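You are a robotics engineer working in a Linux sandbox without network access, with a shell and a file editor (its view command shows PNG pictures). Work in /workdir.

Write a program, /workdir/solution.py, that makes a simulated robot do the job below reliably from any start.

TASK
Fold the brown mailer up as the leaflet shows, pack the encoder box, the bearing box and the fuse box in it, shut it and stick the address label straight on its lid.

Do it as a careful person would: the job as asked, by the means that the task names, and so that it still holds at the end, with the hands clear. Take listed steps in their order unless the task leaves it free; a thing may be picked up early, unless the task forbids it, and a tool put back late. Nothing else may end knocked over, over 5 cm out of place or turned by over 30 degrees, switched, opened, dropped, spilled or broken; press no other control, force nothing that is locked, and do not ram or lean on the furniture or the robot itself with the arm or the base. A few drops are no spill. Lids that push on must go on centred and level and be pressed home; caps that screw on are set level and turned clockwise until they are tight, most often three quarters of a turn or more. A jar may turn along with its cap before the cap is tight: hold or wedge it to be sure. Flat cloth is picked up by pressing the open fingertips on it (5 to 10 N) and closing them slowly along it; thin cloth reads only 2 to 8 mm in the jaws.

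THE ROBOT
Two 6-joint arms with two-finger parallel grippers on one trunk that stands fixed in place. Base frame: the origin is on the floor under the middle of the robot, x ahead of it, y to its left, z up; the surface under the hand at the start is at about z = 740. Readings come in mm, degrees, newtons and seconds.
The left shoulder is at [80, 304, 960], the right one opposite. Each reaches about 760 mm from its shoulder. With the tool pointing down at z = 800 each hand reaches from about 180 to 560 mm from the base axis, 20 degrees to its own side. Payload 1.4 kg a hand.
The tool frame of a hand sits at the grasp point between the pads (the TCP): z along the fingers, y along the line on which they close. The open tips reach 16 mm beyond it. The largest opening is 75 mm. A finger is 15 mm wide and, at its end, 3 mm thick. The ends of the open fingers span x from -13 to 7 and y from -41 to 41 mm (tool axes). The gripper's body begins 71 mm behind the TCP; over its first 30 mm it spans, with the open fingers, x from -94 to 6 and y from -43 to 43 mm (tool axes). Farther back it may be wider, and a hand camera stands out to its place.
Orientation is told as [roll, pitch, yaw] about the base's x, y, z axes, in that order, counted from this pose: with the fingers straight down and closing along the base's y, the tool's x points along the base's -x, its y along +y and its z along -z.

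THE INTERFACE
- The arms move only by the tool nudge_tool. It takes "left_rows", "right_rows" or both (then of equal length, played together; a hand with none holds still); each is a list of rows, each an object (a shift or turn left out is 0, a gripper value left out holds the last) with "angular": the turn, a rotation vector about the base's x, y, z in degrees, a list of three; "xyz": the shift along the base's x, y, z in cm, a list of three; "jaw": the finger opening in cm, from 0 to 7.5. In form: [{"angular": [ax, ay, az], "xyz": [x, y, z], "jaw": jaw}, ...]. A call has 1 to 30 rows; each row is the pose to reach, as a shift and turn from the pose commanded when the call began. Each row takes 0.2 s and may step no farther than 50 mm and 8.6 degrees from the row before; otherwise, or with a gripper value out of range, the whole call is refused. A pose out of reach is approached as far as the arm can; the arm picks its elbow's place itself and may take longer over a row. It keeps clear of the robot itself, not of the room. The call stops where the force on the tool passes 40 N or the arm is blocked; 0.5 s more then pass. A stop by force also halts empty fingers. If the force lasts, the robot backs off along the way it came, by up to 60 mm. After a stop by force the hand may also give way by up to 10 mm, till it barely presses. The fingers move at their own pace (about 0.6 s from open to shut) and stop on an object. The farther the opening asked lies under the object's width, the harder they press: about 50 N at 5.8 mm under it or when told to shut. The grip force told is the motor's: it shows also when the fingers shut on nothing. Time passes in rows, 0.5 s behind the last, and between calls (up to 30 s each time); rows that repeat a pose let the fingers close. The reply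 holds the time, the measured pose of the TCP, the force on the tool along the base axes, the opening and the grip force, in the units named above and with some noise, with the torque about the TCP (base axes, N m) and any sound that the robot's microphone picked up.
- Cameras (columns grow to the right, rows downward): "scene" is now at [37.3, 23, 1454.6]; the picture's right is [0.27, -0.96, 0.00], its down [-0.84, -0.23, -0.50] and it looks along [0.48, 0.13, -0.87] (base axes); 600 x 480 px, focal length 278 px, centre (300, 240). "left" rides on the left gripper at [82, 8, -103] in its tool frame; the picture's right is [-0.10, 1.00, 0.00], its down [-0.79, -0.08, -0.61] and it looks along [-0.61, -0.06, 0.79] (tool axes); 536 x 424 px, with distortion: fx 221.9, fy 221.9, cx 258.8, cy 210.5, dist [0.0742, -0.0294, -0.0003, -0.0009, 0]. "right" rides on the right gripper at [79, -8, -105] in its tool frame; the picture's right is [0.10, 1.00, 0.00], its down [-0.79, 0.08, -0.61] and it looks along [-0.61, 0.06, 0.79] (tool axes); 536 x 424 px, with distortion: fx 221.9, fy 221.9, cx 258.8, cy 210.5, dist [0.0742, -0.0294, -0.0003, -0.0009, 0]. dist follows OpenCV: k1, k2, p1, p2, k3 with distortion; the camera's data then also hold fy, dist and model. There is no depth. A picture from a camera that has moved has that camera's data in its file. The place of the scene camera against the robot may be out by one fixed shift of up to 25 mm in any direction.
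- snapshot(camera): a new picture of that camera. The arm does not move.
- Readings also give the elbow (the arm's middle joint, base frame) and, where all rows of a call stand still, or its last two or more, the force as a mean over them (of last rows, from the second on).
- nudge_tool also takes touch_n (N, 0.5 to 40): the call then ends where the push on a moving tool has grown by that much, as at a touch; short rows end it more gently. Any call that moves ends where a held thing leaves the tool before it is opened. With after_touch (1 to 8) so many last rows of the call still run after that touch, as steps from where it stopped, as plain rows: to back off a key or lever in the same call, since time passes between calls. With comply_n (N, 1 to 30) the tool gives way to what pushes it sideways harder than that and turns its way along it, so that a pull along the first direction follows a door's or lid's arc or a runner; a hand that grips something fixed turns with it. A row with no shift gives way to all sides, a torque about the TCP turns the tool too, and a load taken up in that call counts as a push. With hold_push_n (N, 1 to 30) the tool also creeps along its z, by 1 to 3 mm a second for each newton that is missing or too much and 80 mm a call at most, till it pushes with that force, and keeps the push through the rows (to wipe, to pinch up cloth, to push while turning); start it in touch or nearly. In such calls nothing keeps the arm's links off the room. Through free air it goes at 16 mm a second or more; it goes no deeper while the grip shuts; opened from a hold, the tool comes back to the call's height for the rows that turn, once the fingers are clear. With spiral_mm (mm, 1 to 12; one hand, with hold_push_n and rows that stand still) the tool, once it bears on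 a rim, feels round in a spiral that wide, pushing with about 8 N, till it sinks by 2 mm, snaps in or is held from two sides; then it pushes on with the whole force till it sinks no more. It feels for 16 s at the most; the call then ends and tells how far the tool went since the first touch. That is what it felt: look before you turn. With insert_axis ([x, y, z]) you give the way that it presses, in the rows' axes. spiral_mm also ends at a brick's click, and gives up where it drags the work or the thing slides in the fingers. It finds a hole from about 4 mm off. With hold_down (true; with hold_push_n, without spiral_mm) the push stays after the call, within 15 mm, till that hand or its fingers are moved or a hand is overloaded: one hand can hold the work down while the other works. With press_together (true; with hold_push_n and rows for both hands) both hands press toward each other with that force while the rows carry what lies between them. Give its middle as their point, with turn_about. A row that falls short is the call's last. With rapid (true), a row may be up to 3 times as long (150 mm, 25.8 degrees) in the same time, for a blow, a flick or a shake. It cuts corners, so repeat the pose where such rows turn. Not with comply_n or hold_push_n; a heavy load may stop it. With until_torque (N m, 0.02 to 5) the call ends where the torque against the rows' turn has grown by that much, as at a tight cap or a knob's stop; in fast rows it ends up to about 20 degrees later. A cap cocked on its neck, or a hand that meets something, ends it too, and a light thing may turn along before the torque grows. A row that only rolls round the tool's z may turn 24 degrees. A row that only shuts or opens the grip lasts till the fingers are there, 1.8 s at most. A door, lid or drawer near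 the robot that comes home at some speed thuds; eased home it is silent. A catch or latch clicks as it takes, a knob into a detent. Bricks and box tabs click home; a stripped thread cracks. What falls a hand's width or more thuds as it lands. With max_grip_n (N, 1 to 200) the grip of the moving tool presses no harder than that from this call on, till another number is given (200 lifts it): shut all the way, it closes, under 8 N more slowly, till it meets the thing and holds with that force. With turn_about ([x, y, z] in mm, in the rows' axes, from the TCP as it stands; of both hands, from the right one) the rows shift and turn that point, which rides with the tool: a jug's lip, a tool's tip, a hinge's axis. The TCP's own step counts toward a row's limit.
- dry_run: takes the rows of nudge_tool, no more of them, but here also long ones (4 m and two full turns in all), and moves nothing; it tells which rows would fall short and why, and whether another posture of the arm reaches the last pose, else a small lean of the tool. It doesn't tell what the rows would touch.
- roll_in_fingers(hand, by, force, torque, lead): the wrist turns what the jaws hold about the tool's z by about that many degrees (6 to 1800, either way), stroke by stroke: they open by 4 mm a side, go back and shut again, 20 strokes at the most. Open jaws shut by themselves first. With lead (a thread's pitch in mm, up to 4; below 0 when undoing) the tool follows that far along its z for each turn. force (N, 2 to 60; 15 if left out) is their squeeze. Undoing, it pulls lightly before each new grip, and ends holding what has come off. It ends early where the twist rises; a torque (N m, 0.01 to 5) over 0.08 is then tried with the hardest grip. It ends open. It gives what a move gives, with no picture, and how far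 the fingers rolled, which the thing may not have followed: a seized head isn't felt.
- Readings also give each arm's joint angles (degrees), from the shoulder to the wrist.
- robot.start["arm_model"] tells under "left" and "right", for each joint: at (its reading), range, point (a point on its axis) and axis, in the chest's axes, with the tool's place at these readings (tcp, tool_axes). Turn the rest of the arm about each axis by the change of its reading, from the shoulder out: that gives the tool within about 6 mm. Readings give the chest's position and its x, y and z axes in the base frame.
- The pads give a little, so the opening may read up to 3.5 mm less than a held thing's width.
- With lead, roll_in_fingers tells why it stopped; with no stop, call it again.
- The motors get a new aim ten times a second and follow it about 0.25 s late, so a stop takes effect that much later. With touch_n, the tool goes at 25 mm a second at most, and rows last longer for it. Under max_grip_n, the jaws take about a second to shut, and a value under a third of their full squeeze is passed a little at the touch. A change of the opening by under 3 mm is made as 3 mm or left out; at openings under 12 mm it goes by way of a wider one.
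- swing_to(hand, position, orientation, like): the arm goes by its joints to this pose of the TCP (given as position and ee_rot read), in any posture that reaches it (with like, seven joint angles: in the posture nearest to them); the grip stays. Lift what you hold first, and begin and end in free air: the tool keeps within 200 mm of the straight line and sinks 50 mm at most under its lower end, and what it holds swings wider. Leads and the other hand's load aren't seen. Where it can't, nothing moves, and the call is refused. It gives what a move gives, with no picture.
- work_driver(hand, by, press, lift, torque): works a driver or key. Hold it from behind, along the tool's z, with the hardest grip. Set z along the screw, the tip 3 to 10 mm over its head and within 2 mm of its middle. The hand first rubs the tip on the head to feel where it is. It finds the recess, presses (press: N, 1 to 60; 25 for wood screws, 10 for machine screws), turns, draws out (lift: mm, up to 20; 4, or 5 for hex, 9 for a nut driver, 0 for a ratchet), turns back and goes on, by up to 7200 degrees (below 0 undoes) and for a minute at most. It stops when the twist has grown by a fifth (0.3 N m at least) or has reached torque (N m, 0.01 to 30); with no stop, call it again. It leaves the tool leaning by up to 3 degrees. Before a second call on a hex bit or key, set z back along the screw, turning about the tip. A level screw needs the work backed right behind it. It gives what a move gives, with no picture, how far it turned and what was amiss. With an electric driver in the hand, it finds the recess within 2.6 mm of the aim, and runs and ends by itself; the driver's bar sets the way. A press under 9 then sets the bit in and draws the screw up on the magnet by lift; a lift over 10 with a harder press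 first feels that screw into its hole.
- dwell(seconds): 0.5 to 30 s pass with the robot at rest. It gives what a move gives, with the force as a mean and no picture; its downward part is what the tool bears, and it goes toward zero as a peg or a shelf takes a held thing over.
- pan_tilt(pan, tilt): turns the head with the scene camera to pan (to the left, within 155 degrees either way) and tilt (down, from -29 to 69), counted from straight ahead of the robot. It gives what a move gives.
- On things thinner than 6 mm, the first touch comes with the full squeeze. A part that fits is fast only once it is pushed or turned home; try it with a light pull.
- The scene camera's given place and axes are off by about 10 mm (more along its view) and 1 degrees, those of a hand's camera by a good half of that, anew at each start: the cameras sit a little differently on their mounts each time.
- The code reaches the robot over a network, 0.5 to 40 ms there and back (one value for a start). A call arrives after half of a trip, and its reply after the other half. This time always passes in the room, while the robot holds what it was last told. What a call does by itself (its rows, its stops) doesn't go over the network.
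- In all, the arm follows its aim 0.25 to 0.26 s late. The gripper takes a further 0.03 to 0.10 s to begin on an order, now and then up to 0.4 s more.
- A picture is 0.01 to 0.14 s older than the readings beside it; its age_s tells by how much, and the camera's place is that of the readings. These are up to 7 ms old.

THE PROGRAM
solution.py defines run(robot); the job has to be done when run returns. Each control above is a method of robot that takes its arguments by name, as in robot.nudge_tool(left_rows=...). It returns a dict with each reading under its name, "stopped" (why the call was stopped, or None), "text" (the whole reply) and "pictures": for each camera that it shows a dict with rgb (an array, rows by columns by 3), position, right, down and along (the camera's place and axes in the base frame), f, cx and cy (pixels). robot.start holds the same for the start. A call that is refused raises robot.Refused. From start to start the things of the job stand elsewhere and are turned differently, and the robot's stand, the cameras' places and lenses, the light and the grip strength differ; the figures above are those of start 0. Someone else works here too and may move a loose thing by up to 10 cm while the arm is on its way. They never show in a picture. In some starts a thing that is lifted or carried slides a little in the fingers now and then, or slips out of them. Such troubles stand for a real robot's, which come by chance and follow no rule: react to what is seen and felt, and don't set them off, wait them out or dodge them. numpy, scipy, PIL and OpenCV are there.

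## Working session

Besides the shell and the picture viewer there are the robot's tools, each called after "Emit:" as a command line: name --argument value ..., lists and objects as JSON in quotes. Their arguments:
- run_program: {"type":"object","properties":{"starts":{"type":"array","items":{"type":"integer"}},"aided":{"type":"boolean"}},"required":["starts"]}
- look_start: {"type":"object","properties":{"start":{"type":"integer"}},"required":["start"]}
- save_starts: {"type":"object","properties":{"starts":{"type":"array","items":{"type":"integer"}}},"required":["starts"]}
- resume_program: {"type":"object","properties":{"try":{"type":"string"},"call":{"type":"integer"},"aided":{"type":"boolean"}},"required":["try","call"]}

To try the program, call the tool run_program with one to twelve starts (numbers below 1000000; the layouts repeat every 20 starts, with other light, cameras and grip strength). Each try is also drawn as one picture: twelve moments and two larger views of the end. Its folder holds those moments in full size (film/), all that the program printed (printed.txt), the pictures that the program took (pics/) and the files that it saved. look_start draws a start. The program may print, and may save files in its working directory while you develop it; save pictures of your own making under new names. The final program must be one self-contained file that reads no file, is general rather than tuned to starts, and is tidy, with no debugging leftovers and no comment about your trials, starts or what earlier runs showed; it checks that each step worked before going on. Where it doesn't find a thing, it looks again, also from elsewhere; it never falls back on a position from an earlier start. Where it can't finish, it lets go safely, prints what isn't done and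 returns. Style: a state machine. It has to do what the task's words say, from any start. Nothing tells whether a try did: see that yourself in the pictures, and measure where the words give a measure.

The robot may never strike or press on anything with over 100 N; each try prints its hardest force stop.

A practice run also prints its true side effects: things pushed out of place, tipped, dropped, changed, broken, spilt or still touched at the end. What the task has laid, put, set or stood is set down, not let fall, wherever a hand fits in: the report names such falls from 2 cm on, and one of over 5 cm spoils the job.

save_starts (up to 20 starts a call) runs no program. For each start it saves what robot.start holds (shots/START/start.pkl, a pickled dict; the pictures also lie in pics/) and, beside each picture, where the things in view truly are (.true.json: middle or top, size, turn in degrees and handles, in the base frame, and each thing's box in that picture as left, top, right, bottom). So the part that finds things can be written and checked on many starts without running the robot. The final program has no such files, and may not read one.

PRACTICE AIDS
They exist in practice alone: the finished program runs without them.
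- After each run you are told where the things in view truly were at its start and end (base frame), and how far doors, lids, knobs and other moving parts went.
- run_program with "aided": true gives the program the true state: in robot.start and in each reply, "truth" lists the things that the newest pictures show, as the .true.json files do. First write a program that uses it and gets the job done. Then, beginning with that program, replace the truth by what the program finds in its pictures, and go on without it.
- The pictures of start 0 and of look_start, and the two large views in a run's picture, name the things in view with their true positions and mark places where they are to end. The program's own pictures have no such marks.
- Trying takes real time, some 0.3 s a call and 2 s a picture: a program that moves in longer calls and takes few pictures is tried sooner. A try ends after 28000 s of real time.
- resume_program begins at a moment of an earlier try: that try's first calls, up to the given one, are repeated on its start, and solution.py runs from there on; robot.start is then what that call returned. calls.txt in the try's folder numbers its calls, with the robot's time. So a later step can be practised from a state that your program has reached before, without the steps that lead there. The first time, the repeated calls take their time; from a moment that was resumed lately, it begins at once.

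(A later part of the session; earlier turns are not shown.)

Emit:
resume_program --try "083_start4" --call 160 --aided true

```text
start 4: the program ran to its end; ended at 288 s after 9 calls; force stops 0; side effects: parcel is still touched; picture: runs/084_start4/film.png
truly, at the start (base frame, mm): brown mailer middle [381.0, 39.0, 741.0], turned -94.0 degrees; encoder box middle [578.0, 373.0, 748.0], turned 28.0 degrees; brown mailer inside top [385.0, 39.0, 743.0], turned -94.0 degrees; bearing box middle [576.0, 457.0, 748.0], turned 180.0 degrees; fuse box middle [517.0, 258.0, 748.0], turned -120.0 degrees; address label middle [377.0, -287.0, 815.0], turned -67.0 degrees; label feeder middle [420.0, -268.0, 777.0], turned -67.0 degrees; brown mailer right inner wall middle [368.0, -165.0, 741.0], turned to -0.0 degrees (shut 90.0, open 0.0); brown mailer right wall top middle [371.0, -126.0, 741.0], turned to -0.0 degrees (shut 90.0, open 0.0); brown mailer right outer wall middle [373.0, -86.0, 741.0], turned to -0.0 degrees (shut 90.0, open 0.0); brown mailer right front ear middle [293.0, -61.0, 741.0], turned to -0.0 degrees (shut 90.0, open 0.0); brown mailer right back ear middle [456.0, -71.0, 741.0], turned to 0.0 degrees (shut 90.0, open 0.0); brown mailer left inner wall middle [394.0, 242.0, 741.0], turned to -0.0 degrees (shut 90.0, open 0.0); brown mailer right lid wing middle [537.0, -74.0, 741.0], turned to 0.0 degrees (shut 90.0, open 0.0)
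truly, at the end (base frame, mm): brown mailer middle [416.0, 90.0, 741.0], turned -86.0 degrees; encoder box middle [578.0, 373.0, 748.0], turned 28.0 degrees; brown mailer inside top [420.0, 90.0, 743.0], turned -86.0 degrees; bearing box middle [576.0, 457.0, 748.0], turned 180.0 degrees; brown mailer right front ear middle [352.0, -20.0, 765.0], turned to 0.1 degrees (shut 90.0, open 0.0); brown mailer right outer wall middle [425.0, -35.0, 742.0], turned to 0.2 degrees (shut 90.0, open 0.0); brown mailer front wall middle [343.0, 84.0, 766.0], turned to 42.1 degrees (shut 90.0, open 0.0); brown mailer right wall top middle [428.0, -74.0, 742.0], turned to 0.0 degrees (shut 90.0, open 0.0); brown mailer right back ear middle [495.0, -9.0, 766.0], turned to 0.1 degrees (shut 90.0, open 0.0); brown mailer right inner wall middle [431.0, -113.0, 742.0], turned to -0.1 degrees (shut 90.0, open 0.0); brown mailer back wall middle [488.0, 96.0, 768.0], turned to 45.5 degrees (shut 90.0, open 0.0); brown mailer left front ear middle [351.0, 171.0, 780.0], turned to 87.3 degrees (shut 90.0, open 0.0); brown mailer left inner wall middle [410.0, 173.0, 780.0], turned to 96.3 degrees (shut 90.0, open 0.0); brown mailer left wall top middle [409.0, 178.0, 815.0], turned to 83.1 degrees (shut 90.0, open 0.0); brown mailer left outer wall middle [409.0, 180.0, 778.0], turned to 87.4 degrees (shut 90.0, open 0.0); brown mailer right lid wing middle [552.0, -3.0, 824.0], turned to -0.9 degrees (shut 90.0, open 0.0)
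truly, parts that move: brown mailer right inner wall turns from 90 (shut) to 0 (open) degrees: -0 at the start, -0.1 to -0 on the way, -0.1 at the end; brown mailer right wall top turns from 90 (shut) to 0 (open) degrees: -0 at the start, -0 to -0 on the way, 0 at the end; brown mailer right outer wall turns from 90 (shut) to 0 (open) degrees: -0 at the start, -0 to 0.2 on the way, 0.2 at the end; brown mailer right front ear turns from 90 (shut) to 0 (open) degrees: -0 at the start, -0 to 0.1 on the way, 0.1 at the end; brown mailer right back ear turns from 90 (shut) to 0 (open) degrees: 0 at the start, 0 to 0.1 on the way, 0.1 at the end; brown mailer left inner wall turns from 90 (shut) to 0 (open) degrees: -0 at the start, -0 to 101.5 on the way, 96.3 at the end; brown mailer right lid wing turns from 90 (shut) to 0 (open) degrees: 0 at the start, -0.9 to 0 on the way, -0.9 at the end; brown mailer left wall top turns from 90 (shut) to 0 (open) degrees: 60.6 at the start, 60.6 to 83.1 on the way, 83.1 at the end
restored /workdir/runs/083_start4/ck_160_closed.pkl 0.1
call cut short: None ["left hand out of reach, approached as far as the arm can: row 7 (row 7: the arm would meet the robot's body; short by 9.0 mm and 0.0 degrees)"]
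[161] behind: l tip[ -59.3 -132.4   72.9] e[0. 0. 0.] F[-1.1  0.6  2.7] w0 | M[416, 90, 741] -86 t0 F=42 B=46 Lo=87 Lt=83 Li=96 Lfe=87 Rw=-1
call cut short: None ["left hand out of reach, approached as far as the arm can: row 1 (row 1: the arm would meet the robot's body; short by 36.0 mm and 3.0 degrees)"]
[162] F65 ang[87.4 83.1 96.3] end u80.7 z1.4: l tip[ -55.6 -127.    76.5] e[0. 0. 0.] F[-1.3  0.7  1.9] w0 | M[416, 90, 741] -86 t0 F=42 B=46 Lo=87 Lt=83 Li=96 Lfe=87 Rw=-1
call cut short: None ["left hand out of reach, approached as far as the arm can: row 1 (row 1: the arm would meet the robot's body; short by 43.0 mm and 3.0 degrees)"]
[163] F80 ang[87.4 83.1 96.3] end u80.7 z1.4: l tip[ -55.6 -127.    76.5] e[0. 0. 0.] F[-0.7  0.   3.1] w0 | M[416, 90, 741] -86 t0 F=42 B=46 Lo=87 Lt=83 Li=96 Lfe=87 Rw=-1
call cut short: None ["left hand out of reach, approached as far as the arm can: row 1 (row 1: the arm would meet the robot's body; short by 34.0 mm and 3.0 degrees)"]
[164] F88 ang[87.4 83.1 96.3] end u80.7 z1.4: l tip[ -55.6 -127.    76.4] e[0. 0. 0.] F[-1.4 -0.3  1.7] w0 | M[416, 90, 741] -86 t0 F=42 B=46 Lo=87 Lt=83 Li=96 Lfe=87 Rw=-1
call cut short: None ["left hand out of reach, approached as far as the arm can: row 1 (row 1: the arm would meet the robot's body; short by 40.0 mm and 4.0 degrees)"]
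[165] F94 ang[87.4 83.1 96.3] end u80.7 z1.4: l tip[ -55.7 -127.2   75.7] e[0. 0. 0.] F[-1.4 -0.3  2.1] w0 | M[416, 90, 741] -86 t0 F=42 B=46 Lo=87 Lt=83 Li=96 Lfe=87 Rw=-1
call cut short: None ["left hand out of reach, approached as far as the arm can: row 1 (row 1: the arm would meet the robot's body; short by 45.0 mm and 4.0 degrees)"]
[166] F98 ang[87.4 83.1 96.3] end u80.7 z1.4: l tip[ -55.7 -127.2   75.7] e[0. 0. 0.] F[-1.4 -1.   2.1] w0 | M[416, 90, 741] -86 t0 F=42 B=46 Lo=87 Lt=83 Li=96 Lfe=87 Rw=-1
call cut short: None ["left hand out of reach, approached as far as the arm can: row 1 (row 1: the arm would meet the robot's body; short by 41.0 mm and 1.0 degrees)"]
[167] off: l tip[ -55.7 -127.2   75.6] e[0. 0. 0.] F[-1.6  0.5  2. ] w0 | M[416, 90, 741] -86 t0 F=42 B=46 Lo=87 Lt=83 Li=96 Lfe=87 Rw=-1
[169] off: M[416, 90, 741] -86 t0 F=42 B=46 Lo=87 Lt=83 Li=96 Lfe=87 Rw=-1
== checkpoint front: call 169 t=287.9
```

```bash
cd /workdir && ls && cat mk.sh p.sh && wc -l src/* expbase.py && cat src/a_geom.py src/b_motion.py
```

```text
__pycache__
cal1.pkl
cal1.py
cal2.py
cal3.pkl
cal3.py
cal4.py
cal5.py
cam.py
exp.py
expbase.py
fit0.py
kin.py
lay.py
lib0.py
mk.sh
old
p.sh
pics
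runs
shots
solution.py
src
start0
t1.py
t2.py
v
vt.py
#!/bin/bash
cd /workdir; cat src/[a-z]_*.py src/dev.py expbase.py ${1:-exp.py} > solution.py; python3 -m py_compile solution.py
#!/bin/bash
# p.sh [n lines] : printed text of the newest run without the holder's column
d=$(ls -d runs/*|tail -1); sed -E "s/\| ${H:-r} tip[^|]*//" $d/printed.txt | head -${1:-100}
  158 src/a_geom.py
  187 src/b_motion.py
   89 src/c_camera.py
  172 src/d_mailer.py
   44 src/dev.py
  142 src/e_fit.py
  518 expbase.py
 1310 total
import copy

import cv2
import numpy as np
from scipy.optimize import least_squares
from scipy.spatial.transform import Rotation

X, Y, Z = np.eye(3)
SIDES = ("left", "right")


# ------------------------------------------------------------------ geometry

def unit(v):
    v = np.asarray(v, float)
    return v / np.linalg.norm(v, axis=-1, keepdims=True)


def turn(rotvec):
    """Matrix of a rotation vector in degrees."""
    return cv2.Rodrigues(np.radians(np.asarray(rotvec, float)))[0]


def rotvec(R):
    return Rotation.from_matrix(R).as_rotvec(degrees=True)


def wrap(deg, period=360.0):
    return (deg + period / 2) % period - period / 2


def cosd(deg):
    return np.cos(np.radians(deg))


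def sind(deg):
    return np.sin(np.radians(deg))


class Pose:
    """A rigid frame: origin p (mm) and axes R (columns)."""

    def __init__(self, p=(0, 0, 0), R=np.eye(3)):
        self.p = np.array(p, float)
        self.R = np.array(R, float)

    def __mul__(self, other):
        return Pose(self.p + self.R @ other.p, self.R @ other.R)

    def __call__(self, points):
        return np.asarray(points, float) @ self.R.T + self.p

    def inv(self):
        return Pose(-self.R.T @ self.p, self.R.T)

    def shifted(self, shift):
        return Pose(self.p + shift, self.R)

    def nudged(self, six):
        return Pose(self.p + six[:3], turn(six[3:6]) @ self.R)

    def minus(self, other):
        return np.r_[self.p - other.p, rotvec(self.R @ other.R.T)]

    def toward(self, other, share):
        return self.nudged(other.minus(self) * share)

    @property
    def yaw(self):
        return np.degrees(np.arctan2(self.R[1, 0], self.R[0, 0]))


def flat_pose(x, y, z, yaw):
    return Pose((x, y, z), turn(Z * yaw))


FINGERS_DOWN = np.diag([-1.0, 1.0, -1.0])


def from_rpy(rpy):
    return Rotation.from_euler("xyz", rpy, degrees=True).as_matrix() @ FINGERS_DOWN


def tool_axes(along, camera_side):
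    """Tool axes with the fingers along one direction and the camera toward another."""
    z = unit(along)
    y = unit(np.cross(z, camera_side))
    return np.column_stack([np.cross(y, z), y, z])


# ---------------------------------------------------------------- kinematics

JOINT_MIN = np.array([-148, -88, 15, -88, 2, -118.0])
JOINT_MAX = np.array([173, 118, 175, 88, 178, 118.0])
UPPER_ARM, FOREARM, WRIST = 264.0, np.array([245.0, 0, 60]), 74.0
WRIST_TO_TCP = np.array([44.0, 0, 166.3])
TOOL_AT_ZERO = np.array([[0, 0, 1], [0, 1, 0], [-1, 0, 0.0]])


class Linkage:
    """One arm's kinematics; joint angles in degrees as the robot reads them."""

    def __init__(self, side):
        self.sign = 1 if side == "right" else -1
        self.root = np.array([60.0, -300.0 * self.sign, 960.0])

    def chain(self, q):
        """The tool's pose, and a point and the axis of each joint."""
        s = self.sign
        R1 = turn(Z * s * q[0])
        R2 = R1 @ turn(Y * q[1])
        R3 = R2 @ turn(Y * (q[2] - 90))
        R4 = R3 @ turn(Y * q[3])
        R5 = R4 @ turn(Z * s * (90 - q[4]))
        R = R5 @ turn(X * s * q[5]) @ TOOL_AT_ZERO
        shoulder = self.root + 20 * R1[:, 0]
        elbow = shoulder + UPPER_ARM * R2[:, 2]
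        bend = elbow + R3 @ FOREARM
        wrist = bend + WRIST * R4[:, 0]
        points = np.array([self.root, shoulder, elbow, bend, wrist, wrist])
        axes = np.array([s * Z, R1[:, 1], R1[:, 1], R1[:, 1], -s * R4[:, 2], s * R5[:, 0]])
        return Pose(wrist + R @ WRIST_TO_TCP, R), points, axes

    def forward(self, q):
        return self.chain(q)[0]

    def inverse(self, pose):
        """Joint angles for a pose; beyond reach the elbow's angle comes out under its limit."""
        d = pose.p - pose.R @ WRIST_TO_TCP - self.root
        azimuth = np.degrees(np.arctan2(d[1], d[0]))
        R = turn(-Z * azimuth) @ pose.R
        swing = np.degrees(np.arcsin(np.clip(R[1, 2], -1, 1)))
        pitch = wrap(np.degrees(np.arctan2(-R[2, 2], R[0, 2])) - 90) + 90
        out = np.hypot(d[0], d[1]) - 20 - WRIST * cosd(pitch)
        up = d[2] + WRIST * sind(pitch)
        fore = np.linalg.norm(FOREARM)
        c = (out ** 2 + up ** 2 - UPPER_ARM ** 2 - fore ** 2) / (2 * UPPER_ARM * fore)
        bend = np.arccos(np.clip(c, -1, 1))
        q2 = np.degrees(np.arctan2(out, up) - np.arctan2(fore * np.sin(bend), UPPER_ARM + fore * np.cos(bend)))
        q3 = np.degrees(bend + np.arctan2(FOREARM[2], FOREARM[0]))
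        M = (turn(Y * pitch) @ turn(Z * swing)).T @ R
        roll = np.degrees(np.arctan2(M[1, 0], -M[2, 0]))
        s = self.sign
        return np.array([s * azimuth, q2, q3 - 100 * max(c - 1, 0), pitch - q2 - q3 + 90, 90 - s * swing, s * roll])

    def jacobian(self, q):
        """Metres of the TCP per radian of each joint."""
        pose, points, axes = self.chain(q)
        return np.cross(axes, (pose.p - points) / 1000).T


def hand_parts(width):
    """The hand as convex clouds of points in its tool's axes: two fingers, body, wrist and camera."""
    block = lambda xs, ys, zs: np.array([(x, y, z) for x in xs for y in ys for z in zs], float)
    finger = np.vstack([block((-9, 7), (0, 3), (16,)), block((-32, 7), (0, 6), (-14,)), block((-75, 7), (0, 25), (-53, -70))])
    return [(finger + Y * width / 2) * [1, s, 1] for s in (-1, 1)] + [
        block((-94, -44, 8), (-55, 0, 55), (-60, -101)), block((-80, -8), (-36, 36), (-101, -200)),
        block((60, 110), (-30, 30), (-90, -135))]

# -------------------------------------------------------------------- motion

PLAY = np.array([0.42, 0.6, 0.95, 1.27, 1.03, 0.82])     # degrees by which friction holds each joint back
PLAY_PER_LOAD = np.array([0.0, 0.1, 0.0, 0.0, 0.0, 0.0])
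DROOP = np.array([0.0, -0.25, -0.08, 0.0, 0.0, 0.0])
STIFFNESS = np.array([80.0, 80, 80, 10, 10, 10])         # N m per radian
BACKLASH = np.array([0.18, 0.01, 0.0, 0.02, 0.06, 0.03])
FLEX = 0.07                                              # the links' give, as a share of the motors'
SAG = np.array([0.0, 0.06, 0.03, 0.35, 0.5, 0.1])        # degrees per N m of the arm's own weight
MASSES = np.array([1.5, 1.0, 0.45, 0.4, 0.75])
ROW_MM, ROW_DEG, MAX_ROWS = 48.0, 8.3, 30

# What calibration finds for each arm: joint offsets, the shift and turn of its root, those of its camera.
USUAL_ERRORS = np.r_[np.zeros(10), -0.93, np.zeros(7)]
ERROR_SPREAD = np.r_[1, 0.4, 0.4, 4, 2, 4, 15, 8, 8, 0.25, 0.25, 0.25, 5, 5, 5, 0.5, 0.5, 0.5]


class Step:
    """One row of a hand's path: true pose, opening (mm) and the force (N) to press with."""

    def __init__(self, pose, jaw=None, push=None):
        self.pose, self.jaw, self.push = pose, jaw, np.zeros(3) if push is None else push


class Arm:
    def __init__(self, side, reading):
        self.side = side
        self.link = Linkage(side)
        self.errors = USUAL_ERRORS.copy()
        self.read(reading)
        self.command = self.link.forward(self.q)
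        self.mount = self.command.inv() * View(reading["pictures"][side]).pose
        self.cast = None
        self.heading = np.zeros(6)
        self.goal = self.pose
        self.jaw = self.width

    def read(self, reading):
        get = lambda name: reading[f"{self.side}_{name}"]
        self.q = self.link.inverse(Pose(get("position"), from_rpy(get("ee_rot"))))
        self.force = np.array(get("ft_force"))
        self.width = get("grip_width")
        self.squeeze = get("gripper_force")

    def weight(self, q):
        """The torque (N m) of the arm's own weight at each joint."""
        pose, points, axes = self.link.chain(q)
        centres = np.vstack([(points[1:5] + points[2:]) / 2, pose([-35, 0, -95])])
        torques = np.cross((centres - points[:, None]) / 1000, -9.81 * Z) @ axes[..., None]
        return np.triu(torques[..., 0], -1) @ MASSES

    def root(self, errors):
        R = turn(errors[9:12])
        return Pose(self.link.root + errors[6:9] - R @ self.link.root, R)

    def tool(self, joints, errors):
        return self.root(errors) * self.link.forward(joints + errors[:6])

    def camera(self, joints, errors):
        return self.tool(joints, errors) * self.mount.nudged(errors[12:])

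    @property
    def joints(self):
        """The joint readings with what the gears and links give way."""
        lead = self.link.inverse(self.command) - self.q
        return self.q + SAG * self.weight(self.q) - BACKLASH * np.clip(lead / PLAY, -1, 1) - FLEX * lead

    @property
    def pose(self):
        return self.tool(self.joints, self.errors)

    def joints_for(self, pose):
        q = self.link.inverse(self.root(self.errors).inv() * pose) - self.errors[:6]
        return q - SAG * self.weight(q)

    def margin(self, pose):
        """Degrees left to the nearest joint limit; below zero the pose is out of reach."""
        q = self.joints_for(pose)
        return min((q - JOINT_MIN).min(), (JOINT_MAX - q).min())

    def solids(self):
        """The hand and the forearm as convex clouds of points."""
        pose, points = self.pose, self.link.chain(self.q)[1]
        cube = np.array([(x, y, z) for x in (-1, 1) for y in (-1, 1) for z in (-1, 1)]) * 42
        links = [np.vstack([a + cube, b + cube]) for a, b in zip(points[1:4], points[2:5])]
        return [pose(part) for part in hand_parts(self.width)] + links

    def commands(self, steps):
        """Poses to command so that the joints, held back by friction, follow the steps."""
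        q, poses = self.q.copy(), []
        for step in steps:
            wanted = self.joints_for(step.pose)
            moving = np.abs(wanted - q) > 0.2
            self.heading = np.where(moving, np.sign(wanted - q), 0.7 * self.heading)
            q = np.where(moving, wanted, q)
            torque = self.link.jacobian(wanted).T @ step.push
            play = PLAY + PLAY_PER_LOAD * np.abs(torque - self.weight(wanted))
            aim = wanted + DROOP + self.heading * BACKLASH + (1 + FLEX) * (self.heading * play + np.degrees(torque / STIFFNESS))
            poses.append(self.link.forward(np.clip(aim, JOINT_MIN + 0.5, JOINT_MAX - 0.5)))
        return poses


def line(start, end, mm=40.0, deg=7.0, jaw=None, push=None):
    """Steps along a straight line."""
    d = end.minus(start)
    n = int(max(1, np.ceil(np.linalg.norm(d[:3]) / mm), np.ceil(np.linalg.norm(d[3:]) / deg)))
    return [Step(start.nudged(d * (i + 1) / n), jaw, push) for i in range(n)]


class Rig:
    """Both arms, moved by true poses."""

    def __init__(self, robot):
        self.robot = robot
        self.arms = {side: Arm(side, robot.start) for side in SIDES}
        self.left, self.right = self.arms["left"], self.arms["right"]
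        self.reply = robot.start

    def take(self, reply):
        self.reply = reply
        for arm in self.arms.values():
            arm.read(reply)

    def play(self, paths, settle=0, **options):
        """Runs {arm: steps} together, the shorter path waiting at its end, then rests for some rows."""
        count = max(len(steps) for steps in paths.values()) + settle
        tracks = {}
        for arm, steps in paths.items():
            aims = list(zip(arm.commands(steps), (step.jaw for step in steps)))
            tracks[arm] = [(arm.command, None)] + aims + aims[-1:] * (count - len(steps))
            arm.goal = steps[-1].pose
        rows = []
        for i in range(count):
            gaps = [track[i + 1][0].minus(track[i][0]) for track in tracks.values()]
            parts = int(max(max(np.linalg.norm(g[:3]) / ROW_MM, np.linalg.norm(g[3:]) / ROW_DEG) for g in gaps)) + 1
            for k in range(1, parts + 1):
                rows.append({arm: (track[i][0].toward(track[i + 1][0], k / parts), track[i + 1][1])
                             for arm, track in tracks.items()})
        for first in range(0, len(rows), MAX_ROWS):
            if not self.send(rows[first:first + MAX_ROWS], options):
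                return False
        return True

    def send(self, rows, options):
        arguments = dict(options)
        for arm in rows[0]:
            sent = arguments[f"{arm.side}_rows"] = []
            for row in rows:
                pose, jaw = row[arm]
                d = pose.minus(arm.command)
                sent.append({"xyz": (d[:3] / 10).tolist(), "angular": d[3:].tolist()})
                if jaw is not None:
                    sent[-1]["jaw"] = jaw / 10
                    arm.jaw = jaw
        self.take(self.robot.nudge_tool(**arguments))
        whole = not self.reply["stopped"] and "short" not in self.reply["text"]
        for arm in rows[0]:
            arm.command = rows[-1][arm][0] if whole else arm.link.forward(arm.q)
            if not whole:
                arm.goal = arm.pose
        if not whole:
            print("call cut short:", self.reply["stopped"], [t for t in self.reply["text"].split("\n") if "short" in t])
        return whole

    def resync(self, arm):
        """After a stop the robot sets its own command: finds it again by rocking the joints in free air."""
        middle, misses = arm.link.inverse(arm.command), []
        for sway in (-2.5, 2.5):
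            aim = middle + sway * np.array([0.5, -0.8, 1, -1, 1, 1])
            halfway = arm.command.toward(arm.link.forward(aim), 0.5)
            self.send([{arm: (pose, None)} for pose in [halfway] + [arm.link.forward(aim)] * 3], {})
            misses.append(arm.q + DROOP - aim)
        arm.command = arm.link.forward(aim + np.mean(misses, 0))
        arm.goal = arm.pose

    def go(self, arm, pose, settle=0, **how):
        return self.play({arm: line(arm.goal, pose, **how)}, settle)

    def look(self, arm):
        """A picture from a hand's camera, placed by the calibration, with the arms masked out."""
        view = View(self.robot.snapshot(camera=arm.side)["pictures"][arm.side], arm.cast)
        view.pose, view.joints = arm.camera(arm.joints, arm.errors), arm.joints
        for other in self.arms.values():
            for solid in other.solids()[:3 if other is arm else None]:
                view.hide(solid, 5)
        return view
```

```bash
cd /workdir && cat src/c_camera.py src/d_mailer.py src/e_fit.py src/dev.py
```

```text
# ------------------------------------------------------------------- cameras

CARD_WARMTH = 0.28      # by how much log(red / blue) of the card exceeds the table's


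def colour_cast(warmth, light):
    """The table's warmth in a picture that shows both the table and the card."""
    counts = np.histogram(warmth[light > np.percentile(light, 55)], np.arange(-0.3, 0.9, 0.01))[0]
    counts = np.convolve(counts, [1, 2, 3, 2, 1], "same").astype(float)
    shift = round(CARD_WARMTH * 100)
    return (counts[:-shift] * counts[shift:]).argmax() * 0.01 - 0.295


class View:
    """A picture with its lens and the pose of its camera."""

    def __init__(self, picture, cast=None):
        self.rgb = np.asarray(picture["rgb"])
        u, _, v = np.linalg.svd(np.column_stack([picture["right"], picture["down"], picture["along"]]))
        self.pose = Pose(picture["position"], u @ v)
        self.f = np.array([picture["f"], picture.get("fy", picture["f"])], float)
        self.c = np.array([picture["cx"], picture["cy"]], float)
        self.dist = np.array(picture.get("dist", np.zeros(5)), float)
        self.soft = cv2.GaussianBlur(self.rgb.astype(np.float32), (0, 0), 0.8) + 1
        self.light = self.soft.mean(-1)
        self.warmth = np.log(self.soft[..., 0] / self.soft[..., 2])
        self.cast = float(colour_cast(self.warmth, self.light) if cast is None else cast)
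        self.tint = (self.warmth - self.cast) / CARD_WARMTH         # 0 on the table, 1 on the card
        self.brown = self.soft[..., 0] - self.soft[..., 2] * float(np.exp(self.cast))
        self.shade = self.light / np.percentile(self.light, 85)
        self.open = np.ones_like(self.light)
        self.doubt = np.array([1.2] * 3 + [0.2] * 3)                # of the camera's pose: mm and degrees

    def hide(self, cloud, margin):
        """Marks the part of the picture that a convex thing covers."""
        ahead = (cloud - self.pose.p) @ self.pose.R[:, 2] > 5
        if ahead.sum() >= 3:
            hull = cv2.convexHull(np.clip(self.project(cloud[ahead]), -3000, 3000).astype(np.int32))
            cv2.fillConvexPoly(self.open, hull, 0)
            cv2.polylines(self.open, [hull], True, 0, 2 * margin)

    def card(self):
        """At half size: 1 where the picture shows card, -1 where it shows something else, 0 where it cannot tell."""
        vote = np.clip(3 * self.tint - 1.5, -1, 1) * np.clip(self.shade * 6 - 0.8, 0, 1) * self.open
        vote[self.tint > 3.2] = 0
        return vote[::2, ::2]

    def at(self, pose):
        other = copy.copy(self)
        other.pose = pose
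        return other

    def project(self, points):
        local = (np.asarray(points, float) - self.pose.p) @ self.pose.R
        depth = np.maximum(local[..., 2], 1.0)
        x, y = local[..., 0] / depth, local[..., 1] / depth
        r2 = np.minimum(x * x + y * y, 2.6)
        k1, k2, p1, p2, k3 = self.dist
        gain = 1 + r2 * (k1 + r2 * (k2 + r2 * k3))
        return np.stack([x * gain + 2 * p1 * x * y + p2 * (r2 + 2 * x * x),
                         y * gain + p1 * (r2 + 2 * y * y) + 2 * p2 * x * y], -1) * self.f + self.c

    def rays(self, pixels):
        pixels = np.asarray(pixels, float)
        lens = np.array([[self.f[0], 0, self.c[0]], [0, self.f[1], self.c[1]], [0, 0, 1]])
        flat = cv2.undistortPointsIter(pixels.reshape(-1, 1, 2), lens, self.dist, None, None, (3, 30, 1e-6))
        flat = flat.reshape(pixels.shape)
        return np.concatenate([flat, np.ones_like(flat[..., :1])], -1) @ self.pose.R.T

    def on_level(self, pixels, z):
        rays = self.rays(pixels)
        return self.pose.p + rays * (z - self.pose.p[2]) / rays[..., 2:]

    def inside(self, pixels, border=3):
        height, width = self.light.shape
        return ((pixels >= border) & (pixels < [width - border, height - border])).all(-1)

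    def sees(self, points, pixels):
        local = (points - self.pose.p) @ self.pose.R
        return self.inside(pixels) & (local[..., 2] > 0.55 * np.linalg.norm(local, axis=-1))


def sample(image, pixels, outside=np.nan):
    pixels = np.asarray(pixels, np.float32)
    grid = pixels if pixels.ndim == 3 else pixels[None]
    values = cv2.remap(image, grid[..., 0], grid[..., 1], cv2.INTER_LINEAR, borderValue=(outside,) * 4)
    return values if pixels.ndim == 3 else values[0]



# ---------------------------------------------------------------- the mailer
# Its frame lies in the middle of its floor's upper face: x along its length, y toward the lid.
# Panels are drawn where they lie in the flat blank; -1 names its left side and +1 its right.

TABLE, CARD = 740.0, 3.0
HALF_DEPTH, HALF_LENGTH, WALL = 46.5, 88.2, 73.0
EAR_HINGE, WING_HINGE, INNER_HINGE, INNER_END = 85.0, 77.0, 168.1, 239.5
LID_HINGE, TUCK_HINGE = 119.4, 209.1
EAR = [(85, 49.7), (123, 49.7), (126.7, 53.5), (126.7, 102), (101.5, 116.5), (85, 117.7)]
WING = [(77, 122), (90, 124), (105, 130), (120, 140), (133, 153), (140.7, 161), (140.7, 180.5), (77, 202.5)]


class Panel:
    def __init__(self, name, parent, hinge, out, outline):
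        self.name, self.parent = name, parent
        self.hinge = np.array([*hinge, -CARD / 2])
        self.out = np.array(out, float)
        self.outline = np.array(outline, float)
        if cv2.contourArea(self.outline.astype(np.float32), True) < 0:
            self.outline = self.outline[::-1]


def across(half):
    """An outline that is the same left and right."""
    return half + [(-x, y) for x, y in half[::-1]]


def side_panels(s):
    strip = lambda half: [(s * x, y) for x, y in half] + [(s * x, -y) for x, y in half[::-1]]
    return [
        Panel(("outer", s), "floor", (s * HALF_LENGTH, 0), s * X, strip([(88.2, 48), (161.5, 48)])),
        Panel(("top", s), ("outer", s), (s * 161.2, 0), s * X, strip([(161.2, 44), (168.1, 43.7)])),
        Panel(("inner", s), ("top", s), (s * INNER_HINGE, 0), s * X,
              strip([(168.1, 43.6), (239.4, 41.1), (239.4, 9), (243, 7)])),
        Panel(("ear", s, -1), ("wall", -1), (s * EAR_HINGE, 0), s * X, [(s * x, -y) for x, y in EAR]),
        Panel(("ear", s, 1), ("wall", 1), (s * EAR_HINGE, 0), s * X, [(s * x, y) for x, y in EAR]),
        Panel(("wing", s), "lid", (s * WING_HINGE, 0), s * X, [(s * x, y) for x, y in WING])]


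PANELS = [
    Panel("floor", None, (0, 0), X, across([(88.2, -46.5), (88.2, 46.5)])),
    Panel(("wall", -1), "floor", (0, -HALF_DEPTH), -Y, across([(85, -46.5), (85, -119), (11, -119), (8, -111), (1, -108)])),
    Panel(("wall", 1), "floor", (0, HALF_DEPTH), Y, across([(85, 46.5), (85, 119.4)])),
    Panel("lid", ("wall", 1), (0, LID_HINGE), Y, across([(77.4, 119.4), (77.4, 209.6)])),
    Panel("tuck", "lid", (0, TUCK_HINGE), Y, across([(72, 209.1), (71, 257), (69, 264), (64, 271), (57, 275)])),
] + side_panels(-1) + side_panels(1)
INDEX = {panel.name: i for i, panel in enumerate(PANELS)}


def rim_samples(spacing=4.0, phase=0.5):
    """Points on the panels' borders, the outward direction at each and the panel it belongs to."""
    points, outward, owner = [], [], []
    for i, panel in enumerate(PANELS):
        for a, b in zip(panel.outline, np.roll(panel.outline, -1, 0)):
            n = int(np.linalg.norm(b - a) / spacing) + (phase == 0)
            for k in range(n):
                points.append([*(a + (b - a) * (k + phase) / n), -CARD / 2])
                outward.append(unit([b[1] - a[1], a[0] - b[0], 0]))
                owner.append(i)
    return np.array(points), np.array(outward), np.array(owner)


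def panel_map():
    """For each half millimetre of the flat blank, the panel there, or -1."""
    chart = np.full((1200, 1200), -1, np.int16)
    for i, panel in enumerate(PANELS):
        cv2.fillPoly(chart, [np.round((panel.outline + 300) * 32).astype(np.int32)], i, shift=4)
    return chart


RIM, RIM_OUT, RIM_PANEL = rim_samples()
CORNERS, _, CORNER_PANEL = rim_samples(45.0, 0.0)
PANEL_MAP = panel_map()


class Mailer:
    """Where the mailer lies and how far each of its creases is bent."""

    def __init__(self, place, angles=None):
        self.place = np.array(place, float)
        self.angles = np.zeros(len(PANELS)) if angles is None else np.array(angles, float)
        self.pose = flat_pose(place[0], place[1], TABLE + CARD, place[2])
        self.frames = [self.pose]
        for panel, angle in zip(PANELS[1:], self.angles[1:]):
            R = turn(np.array([panel.out[1], -panel.out[0], 0]) * angle)
            self.frames.append(self.frames[INDEX[panel.parent]] * Pose(panel.hinge - R @ panel.hinge, R))
        self.origins = np.array([frame.p for frame in self.frames])
        self.axes = np.array([frame.R for frame in self.frames])

    def __getitem__(self, name):
        return self.angles[INDEX[name]]

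    def frame(self, name):
        return self.frames[INDEX[name]]

    def bent(self, changes):
        angles = self.angles.copy()
        for name, angle in changes.items():
            angles[INDEX[name]] = angle
        return Mailer(self.place, angles)

    def locate(self, points, owners):
        return self.origins[owners] + np.einsum("nij,nj->ni", self.axes[owners], points)

    def changed(self, change):
        return Mailer(self.place + change[:3], self.angles + change[3:])

    def silhouette(self, view):
        """The pixels that it covers, at half size."""
        mask = np.zeros_like(view.light[::2, ::2], np.uint8)
        pixels = np.round(np.clip(view.project(self.locate(CORNERS, CORNER_PANEL)), -4000, 4000) * 8).astype(np.int32)
        for i in range(len(PANELS)):
            cv2.fillPoly(mask, [pixels[CORNER_PANEL == i]], 1, shift=4)
        return mask > 0

    def covers(self, eye, rays, faces=(0, -CARD)):
        """Which rays from the eye meet the card."""
        start = np.einsum("pij,pi->pj", self.axes, eye - self.origins)[:, None]
        way = rays @ self.axes
        hit = np.zeros(len(rays), bool)
        for z in faces:
            reach = (z - start[..., 2]) / (way[..., 2] + 1e-9)
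            cell = np.clip((start[..., :2] + way[..., :2] * reach[..., None] + 300) * 2 + 0.5, 0, 1199).astype(int)
            hit |= ((PANEL_MAP[cell[..., 1], cell[..., 0]] == np.arange(len(PANELS))[:, None]) & (reach > 0)).any(0)
        return hit


class Contour:
    """The points at which a view should see the card against something else."""

    def __init__(self, view, mailer):
        axes = mailer.axes[RIM_PANEL]
        eye = np.einsum("nij,ni->nj", axes, view.pose.p - mailer.origins[RIM_PANEL]) - RIM
        face = -np.sign(eye[:, 2] * (eye * RIM_OUT).sum(1))
        points = RIM + Z * face[:, None] * CARD / 2
        world = mailer.locate(points, RIM_PANEL)
        pixels = view.project(world)
        tangent = view.project(mailer.locate(points + np.cross(Z, RIM_OUT), RIM_PANEL)) - pixels
        normal = unit(np.c_[-tangent[:, 1], tangent[:, 0]] + 1e-9)
        inward = view.project(mailer.locate(points - 0.2 * RIM_OUT - Z * face[:, None] * 0.2, RIM_PANEL)) - pixels
        normal *= -np.sign((normal * inward).sum(1, keepdims=True))
        keep = np.nonzero(view.sees(world, pixels) & (np.linalg.norm(tangent, axis=1) > 0.12))[0]
        for gap in (2.0, 5.0):
            if len(keep):
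                keep = keep[~mailer.covers(view.pose.p, view.rays(pixels[keep] + gap * normal[keep]))]
        self.index, self.points, self.owners = keep, points[keep], RIM_PANEL[keep]
        self.pixels, self.normal = pixels[keep], normal[keep]
        self.weight = np.minimum(np.linalg.norm(tangent[keep], axis=1), 1) ** 0.5

    def select(self, chosen):
        for name, values in list(vars(self).items()):
            setattr(self, name, values[chosen])
        return self

    def match(self, view, reach):
        """Moves each pixel to the nearby border of the card's colour, and drops those that find none."""
        offsets = np.arange(-reach - 2, reach + 2.01, 0.5)
        strips = self.pixels[:, None] + self.normal[:, None] * offsets[:, None]
        brown, tint, shade, free = (sample(image, strips, 0) for image in (view.brown, view.tint, view.shade, view.open))
        step = brown[:, :-6] - brown[:, 6:]
        strength = np.clip(tint[:, :-8], 0, 1) - np.clip(tint[:, 8:], 0, 1)
        strength[(np.minimum(free[:, 8:], free[:, :-8]) < 1) | (shade[:, 8:] < 0.3)] = 0
        best = (strength * (1 - 0.3 * (offsets[4:-4] / (reach + 1)) ** 2)).argmax(1)
        step = np.where(np.abs(np.arange(step.shape[1]) - 1 - best[:, None]) <= 4, step, 0)
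        weight = np.maximum(step - 0.7 * step.max(1, keepdims=True), 0) + 1e-9
        self.pixels = self.pixels + self.normal * ((weight * offsets[3:-3]).sum(1) / weight.sum(1))[:, None]
        return self.select(strength[np.arange(len(best)), best] > 0.4)

    def misses(self, view, mailer):
        return ((view.project(mailer.locate(self.points, self.owners)) - self.pixels) * self.normal).sum(1)


# ------------------------------------------------- fitting it to the pictures

PIXEL_NOISE = 2.0       # of one border point, allowing for the errors that its neighbours share


def doubts(shift=0.0, yaw=0.0, angles=()):
    """The spread of the mailer's place and of the named creases' angles."""
    doubt = np.r_[shift, shift, yaw, np.zeros(len(PANELS))]
    for name in angles:
        doubt[3 + INDEX[name]] = angles[name]
    return doubt


def slopes(function, x, step=0.05):
    value = function(x)
    return value, np.column_stack([(function(x + step * way) - value) / step for way in np.eye(len(x))])


def robust_step(misses, J, x, spread, scale):
    """The change of x that best removes the misses, outliers aside, and the information it rests on."""
    change = np.zeros(len(x))
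    for _ in range(6):
        weight = 1 / (1 + ((misses + J @ change) / scale) ** 2)
        information = J.T @ (J * weight[:, None])
        change = -np.linalg.solve(information + np.diag(spread ** -2.0), J.T @ (misses * weight) + x / spread ** 2)
    return change, information


class Fit:
    """Lays the mailer onto some views, each unknown held near its guess by its spread."""

    def __init__(self, views, guess, doubt):
        self.given, self.guess, self.free = views, guess, np.nonzero(doubt)[0]
        self.spread = np.concatenate([doubt[self.free]] + [view.doubt for view in views])
        self.x = np.zeros(len(self.spread))
        self.search()
        for reach in (9, 6, 4, 3):
            self.refine(reach)
        self.mailer, self.views = self.state(self.x)

    def state(self, x):
        change = np.zeros(3 + len(PANELS))
        change[self.free] = x[:len(self.free)]
        nudges = x[len(self.free):].reshape(-1, 6)
        return self.guess.changed(change), [v.at(v.pose.nudged(six)) for v, six in zip(self.given, nudges)]

    def search(self):
        """Tries the doubtful unknowns one by one for the silhouette that holds the most card."""
        votes = [view.card() for view in self.given]

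        def score(x):
            mailer, views = self.state(x)
            held = sum(vote[mailer.silhouette(view)].sum() for vote, view in zip(votes, views))
            return held - 5 * ((x / self.spread) ** 2).sum()

        best = score(self.x)
        for share in (0.8, 0.4, 0.2, 0.1):
            for i in np.nonzero(self.spread * share > 0.7)[0]:
                tries = [self.x + np.eye(len(self.x))[i] * self.spread[i] * share * k for k in (-3, -2, -1, 1, 2, 3)]
                scores = [score(x) for x in tries]
                if max(scores) > best:
                    best, self.x = max(scores), tries[int(np.argmax(scores))]

    def refine(self, reach):
        mailer, views = self.state(self.x)
        expected = [Contour(view, mailer) for view in views]
        self.expected = sum(len(c.index) for c in expected)
        self.contours = [c.match(view, reach) for c, view in zip(expected, views)]

        def misses(x):
            mailer, views = self.state(x)
            return np.concatenate([c.misses(v, mailer) * c.weight for c, v in zip(self.contours, views)]) / PIXEL_NOISE

        value, J = slopes(misses, self.x)
        change, self.information = robust_step(value, J, self.x, self.spread, reach / 4 / PIXEL_NOISE)
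        self.x = self.x + change
        self.agreeing = int((np.abs(value + J @ change) * PIXEL_NOISE < 1).sum())

    def spread_left(self):
        """How uncertain the mailer's place and angles still are."""
        variance = np.diag(np.linalg.inv(self.information + np.diag(self.spread ** -2.0)))
        left = np.zeros(3 + len(PANELS))
        left[self.free] = np.sqrt(variance[:len(self.free)])
        return left


# --------------------------------------------------------------- calibration

FINGER_CORNERS = np.array([[5.1, -39.6, 16], [5.1, 39.6, 16]])      # the open fingers' points as their camera sees them


def find_fingertip(view, near):
    """The pixel of a dark finger's point near an expected pixel, or NaN."""
    x0, y0 = np.round(near).astype(int) - [30, 35]
    patch = cv2.resize(view.light[y0:y0 + 75, x0:x0 + 60], None, fx=4, fy=4, interpolation=cv2.INTER_CUBIC)
    dark, bright = np.percentile(patch[-40:], 15), np.percentile(patch[:60], 50)
    labels = cv2.connectedComponents((patch < (dark + bright) / 2).astype(np.uint8))[1]
    roots = labels[-1][labels[-1] > 0]
    if bright > 1.8 * dark and len(roots):
        ys, xs = np.nonzero(labels == np.bincount(roots).argmax())
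        top = ys.min()
        if top >= 4 and np.ptp(xs[ys < top + 30]) <= 70:
            return (np.array([xs[ys < top + 8].mean(), top - 0.5]) + 0.5) / 4 - 0.5 + [x0, y0]
    return np.full(2, np.nan)


class Sighting:
    """Where a hand's camera was against the flat blank, and how well the picture tells it."""

    def __init__(self, arm, view, blank):
        self.arm, self.joints, self.view = arm, view.joints, view
        fit = Fit([view], blank, doubts())
        self.camera, self.agreeing = blank.pose.inv() * fit.views[0].pose, fit.agreeing
        spread = np.linalg.inv(fit.information + 1e-4 * np.eye(6)) + np.diag([0.3] * 3 + [0.06] * 3) ** 2
        self.weight = np.linalg.cholesky(np.linalg.inv(spread)).T
        expected = view.at(arm.mount.nudged(arm.errors[12:])).project(FINGER_CORNERS)
        self.tips = np.array([find_fingertip(view, pixel) for pixel in expected])

    def misses(self, errors, blank):
        tips = self.view.at(self.arm.mount.nudged(errors[12:])).project(FINGER_CORNERS) - self.tips
        pose = self.arm.camera(self.joints, errors).minus(blank.pose * self.camera)
        return np.r_[self.weight @ pose, np.nan_to_num(tips).ravel() / 1.5]


def calibrate(arms, sightings, blank):
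    """Sets the arms' errors to agree with the sightings; returns the blank's place and the typical miss."""
    spread = np.r_[30, 30, 10, np.tile(ERROR_SPREAD, len(arms))]
    errors = lambda x: dict(zip(arms, x[3:].reshape(len(arms), -1) + USUAL_ERRORS))

    def misses(x):
        placed, each = Mailer(blank.place + x[:3]), errors(x)
        return np.concatenate([s.misses(each[s.arm], placed) for s in sightings])

    x = np.zeros(len(spread))
    for scale in (50, 10, 3, 2):
        value, J = slopes(misses, x)
        x = x + robust_step(value, J, x, spread, scale)[0]
    for arm in arms:
        arm.errors = errors(x)[arm]
    return Mailer(blank.place + x[:3]), float(np.median(np.abs(misses(x).reshape(-1, 10)[:, :6])))

import pickle, os, glob
np.set_printoptions(precision=1, suppress=True, linewidth=200)
def truth(o): return {t['name'].replace('brown mailer ',''):t for t in o.get('truth',[])}
def mailer_truth(o):
    t=truth(o)['brown mailer']; return flat_pose(t['centre'][0],t['centre'][1],743,t['yaw'])
def strip(o): return {k:v for k,v in o.items() if k not in('pictures',)}
SHORT={'front wall':'F','back wall':'B','lid':'Lid','tuck flap':'T'}
for s_ in SIDES:
    for a_,b_ in (('outer wall','o'),('wall top','t'),('inner wall','i'),('front ear','fe'),('back ear','be'),('lid wing','w')): SHORT[f'{s_} {a_}']=s_[0].upper()+b_
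def angles(o):
    t=truth(o); m=t.get('brown mailer')
    return (f"M{[round(x) for x in m['centre']]} {m['yaw']:.0f} t{m['tilt']:.0f} " if m else '')+' '.join(f"{v}={t[k]['now']:.0f}" for k,v in SHORT.items() if k in t and abs(t[k]['now'])>0.6)
class Counting:
    def __init__(s,robot,n=0): s._r=robot; s.n=n; s.start=robot.start; s.Refused=robot.Refused; s.last=robot.start
    def __getattr__(s,name):
        f=getattr(s._r,name)
        def call(**k):
            s.n+=1; o=f(**k); s.last=o
            for ln in o['text'].split('\n'):
                if any(w in ln.lower() for w in('sound','click','thud','heard')): print('   SOUND',s.n,ln[:150])
            return o
        return call
def save(obj,rig,name):
    r=rig.robot; rig.robot=None; rep=rig.reply; rig.reply=strip(rep)
    dump((r.n,r.last['clock'] if 'clock' in r.last else rep['clock'],rep['left_position'],rep['right_position'],obj),f'ck_{r.n}_{name}.pkl'); rig.robot=r; rig.reply=rep; print(f'== checkpoint {name}: call {r.n} t={rep["clock"]}')
class Pk(pickle.Pickler):
    def persistent_id(s,o): return o.__name__ if isinstance(o,type) and globals().get(o.__name__) is o and o.__module__==Pose.__module__ else None
class Unp(pickle.Unpickler):
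    def persistent_load(s,n): return globals()[n]
def dump(o,f):
    with open(f,'wb') as h: Pk(h).dump(o)
def undump(f): return Unp(open(f,'rb')).load()
def restore(robot):
    """the newest checkpoint whose clock and hands match robot.start"""
    st=robot.start
    if st.get('clock',1)==0: return None
    best=None
    for f in sorted(glob.glob('/workdir/runs/*/ck_*.pkl'),key=os.path.getmtime,reverse=True)[:150]:
        try: n,t,l,r,obj=Unp(open(f,'rb')).load()
        except Exception: continue
        e=np.abs(np.r_[l,r]-np.r_[st['left_position'],st['right_position']]).max()+min(abs(st['clock']-t),5)
        if best is None or e<best[0]-.3: best=e,f,n,obj
    print('restored',best[1],round(best[0],1)); return best[2:]
```

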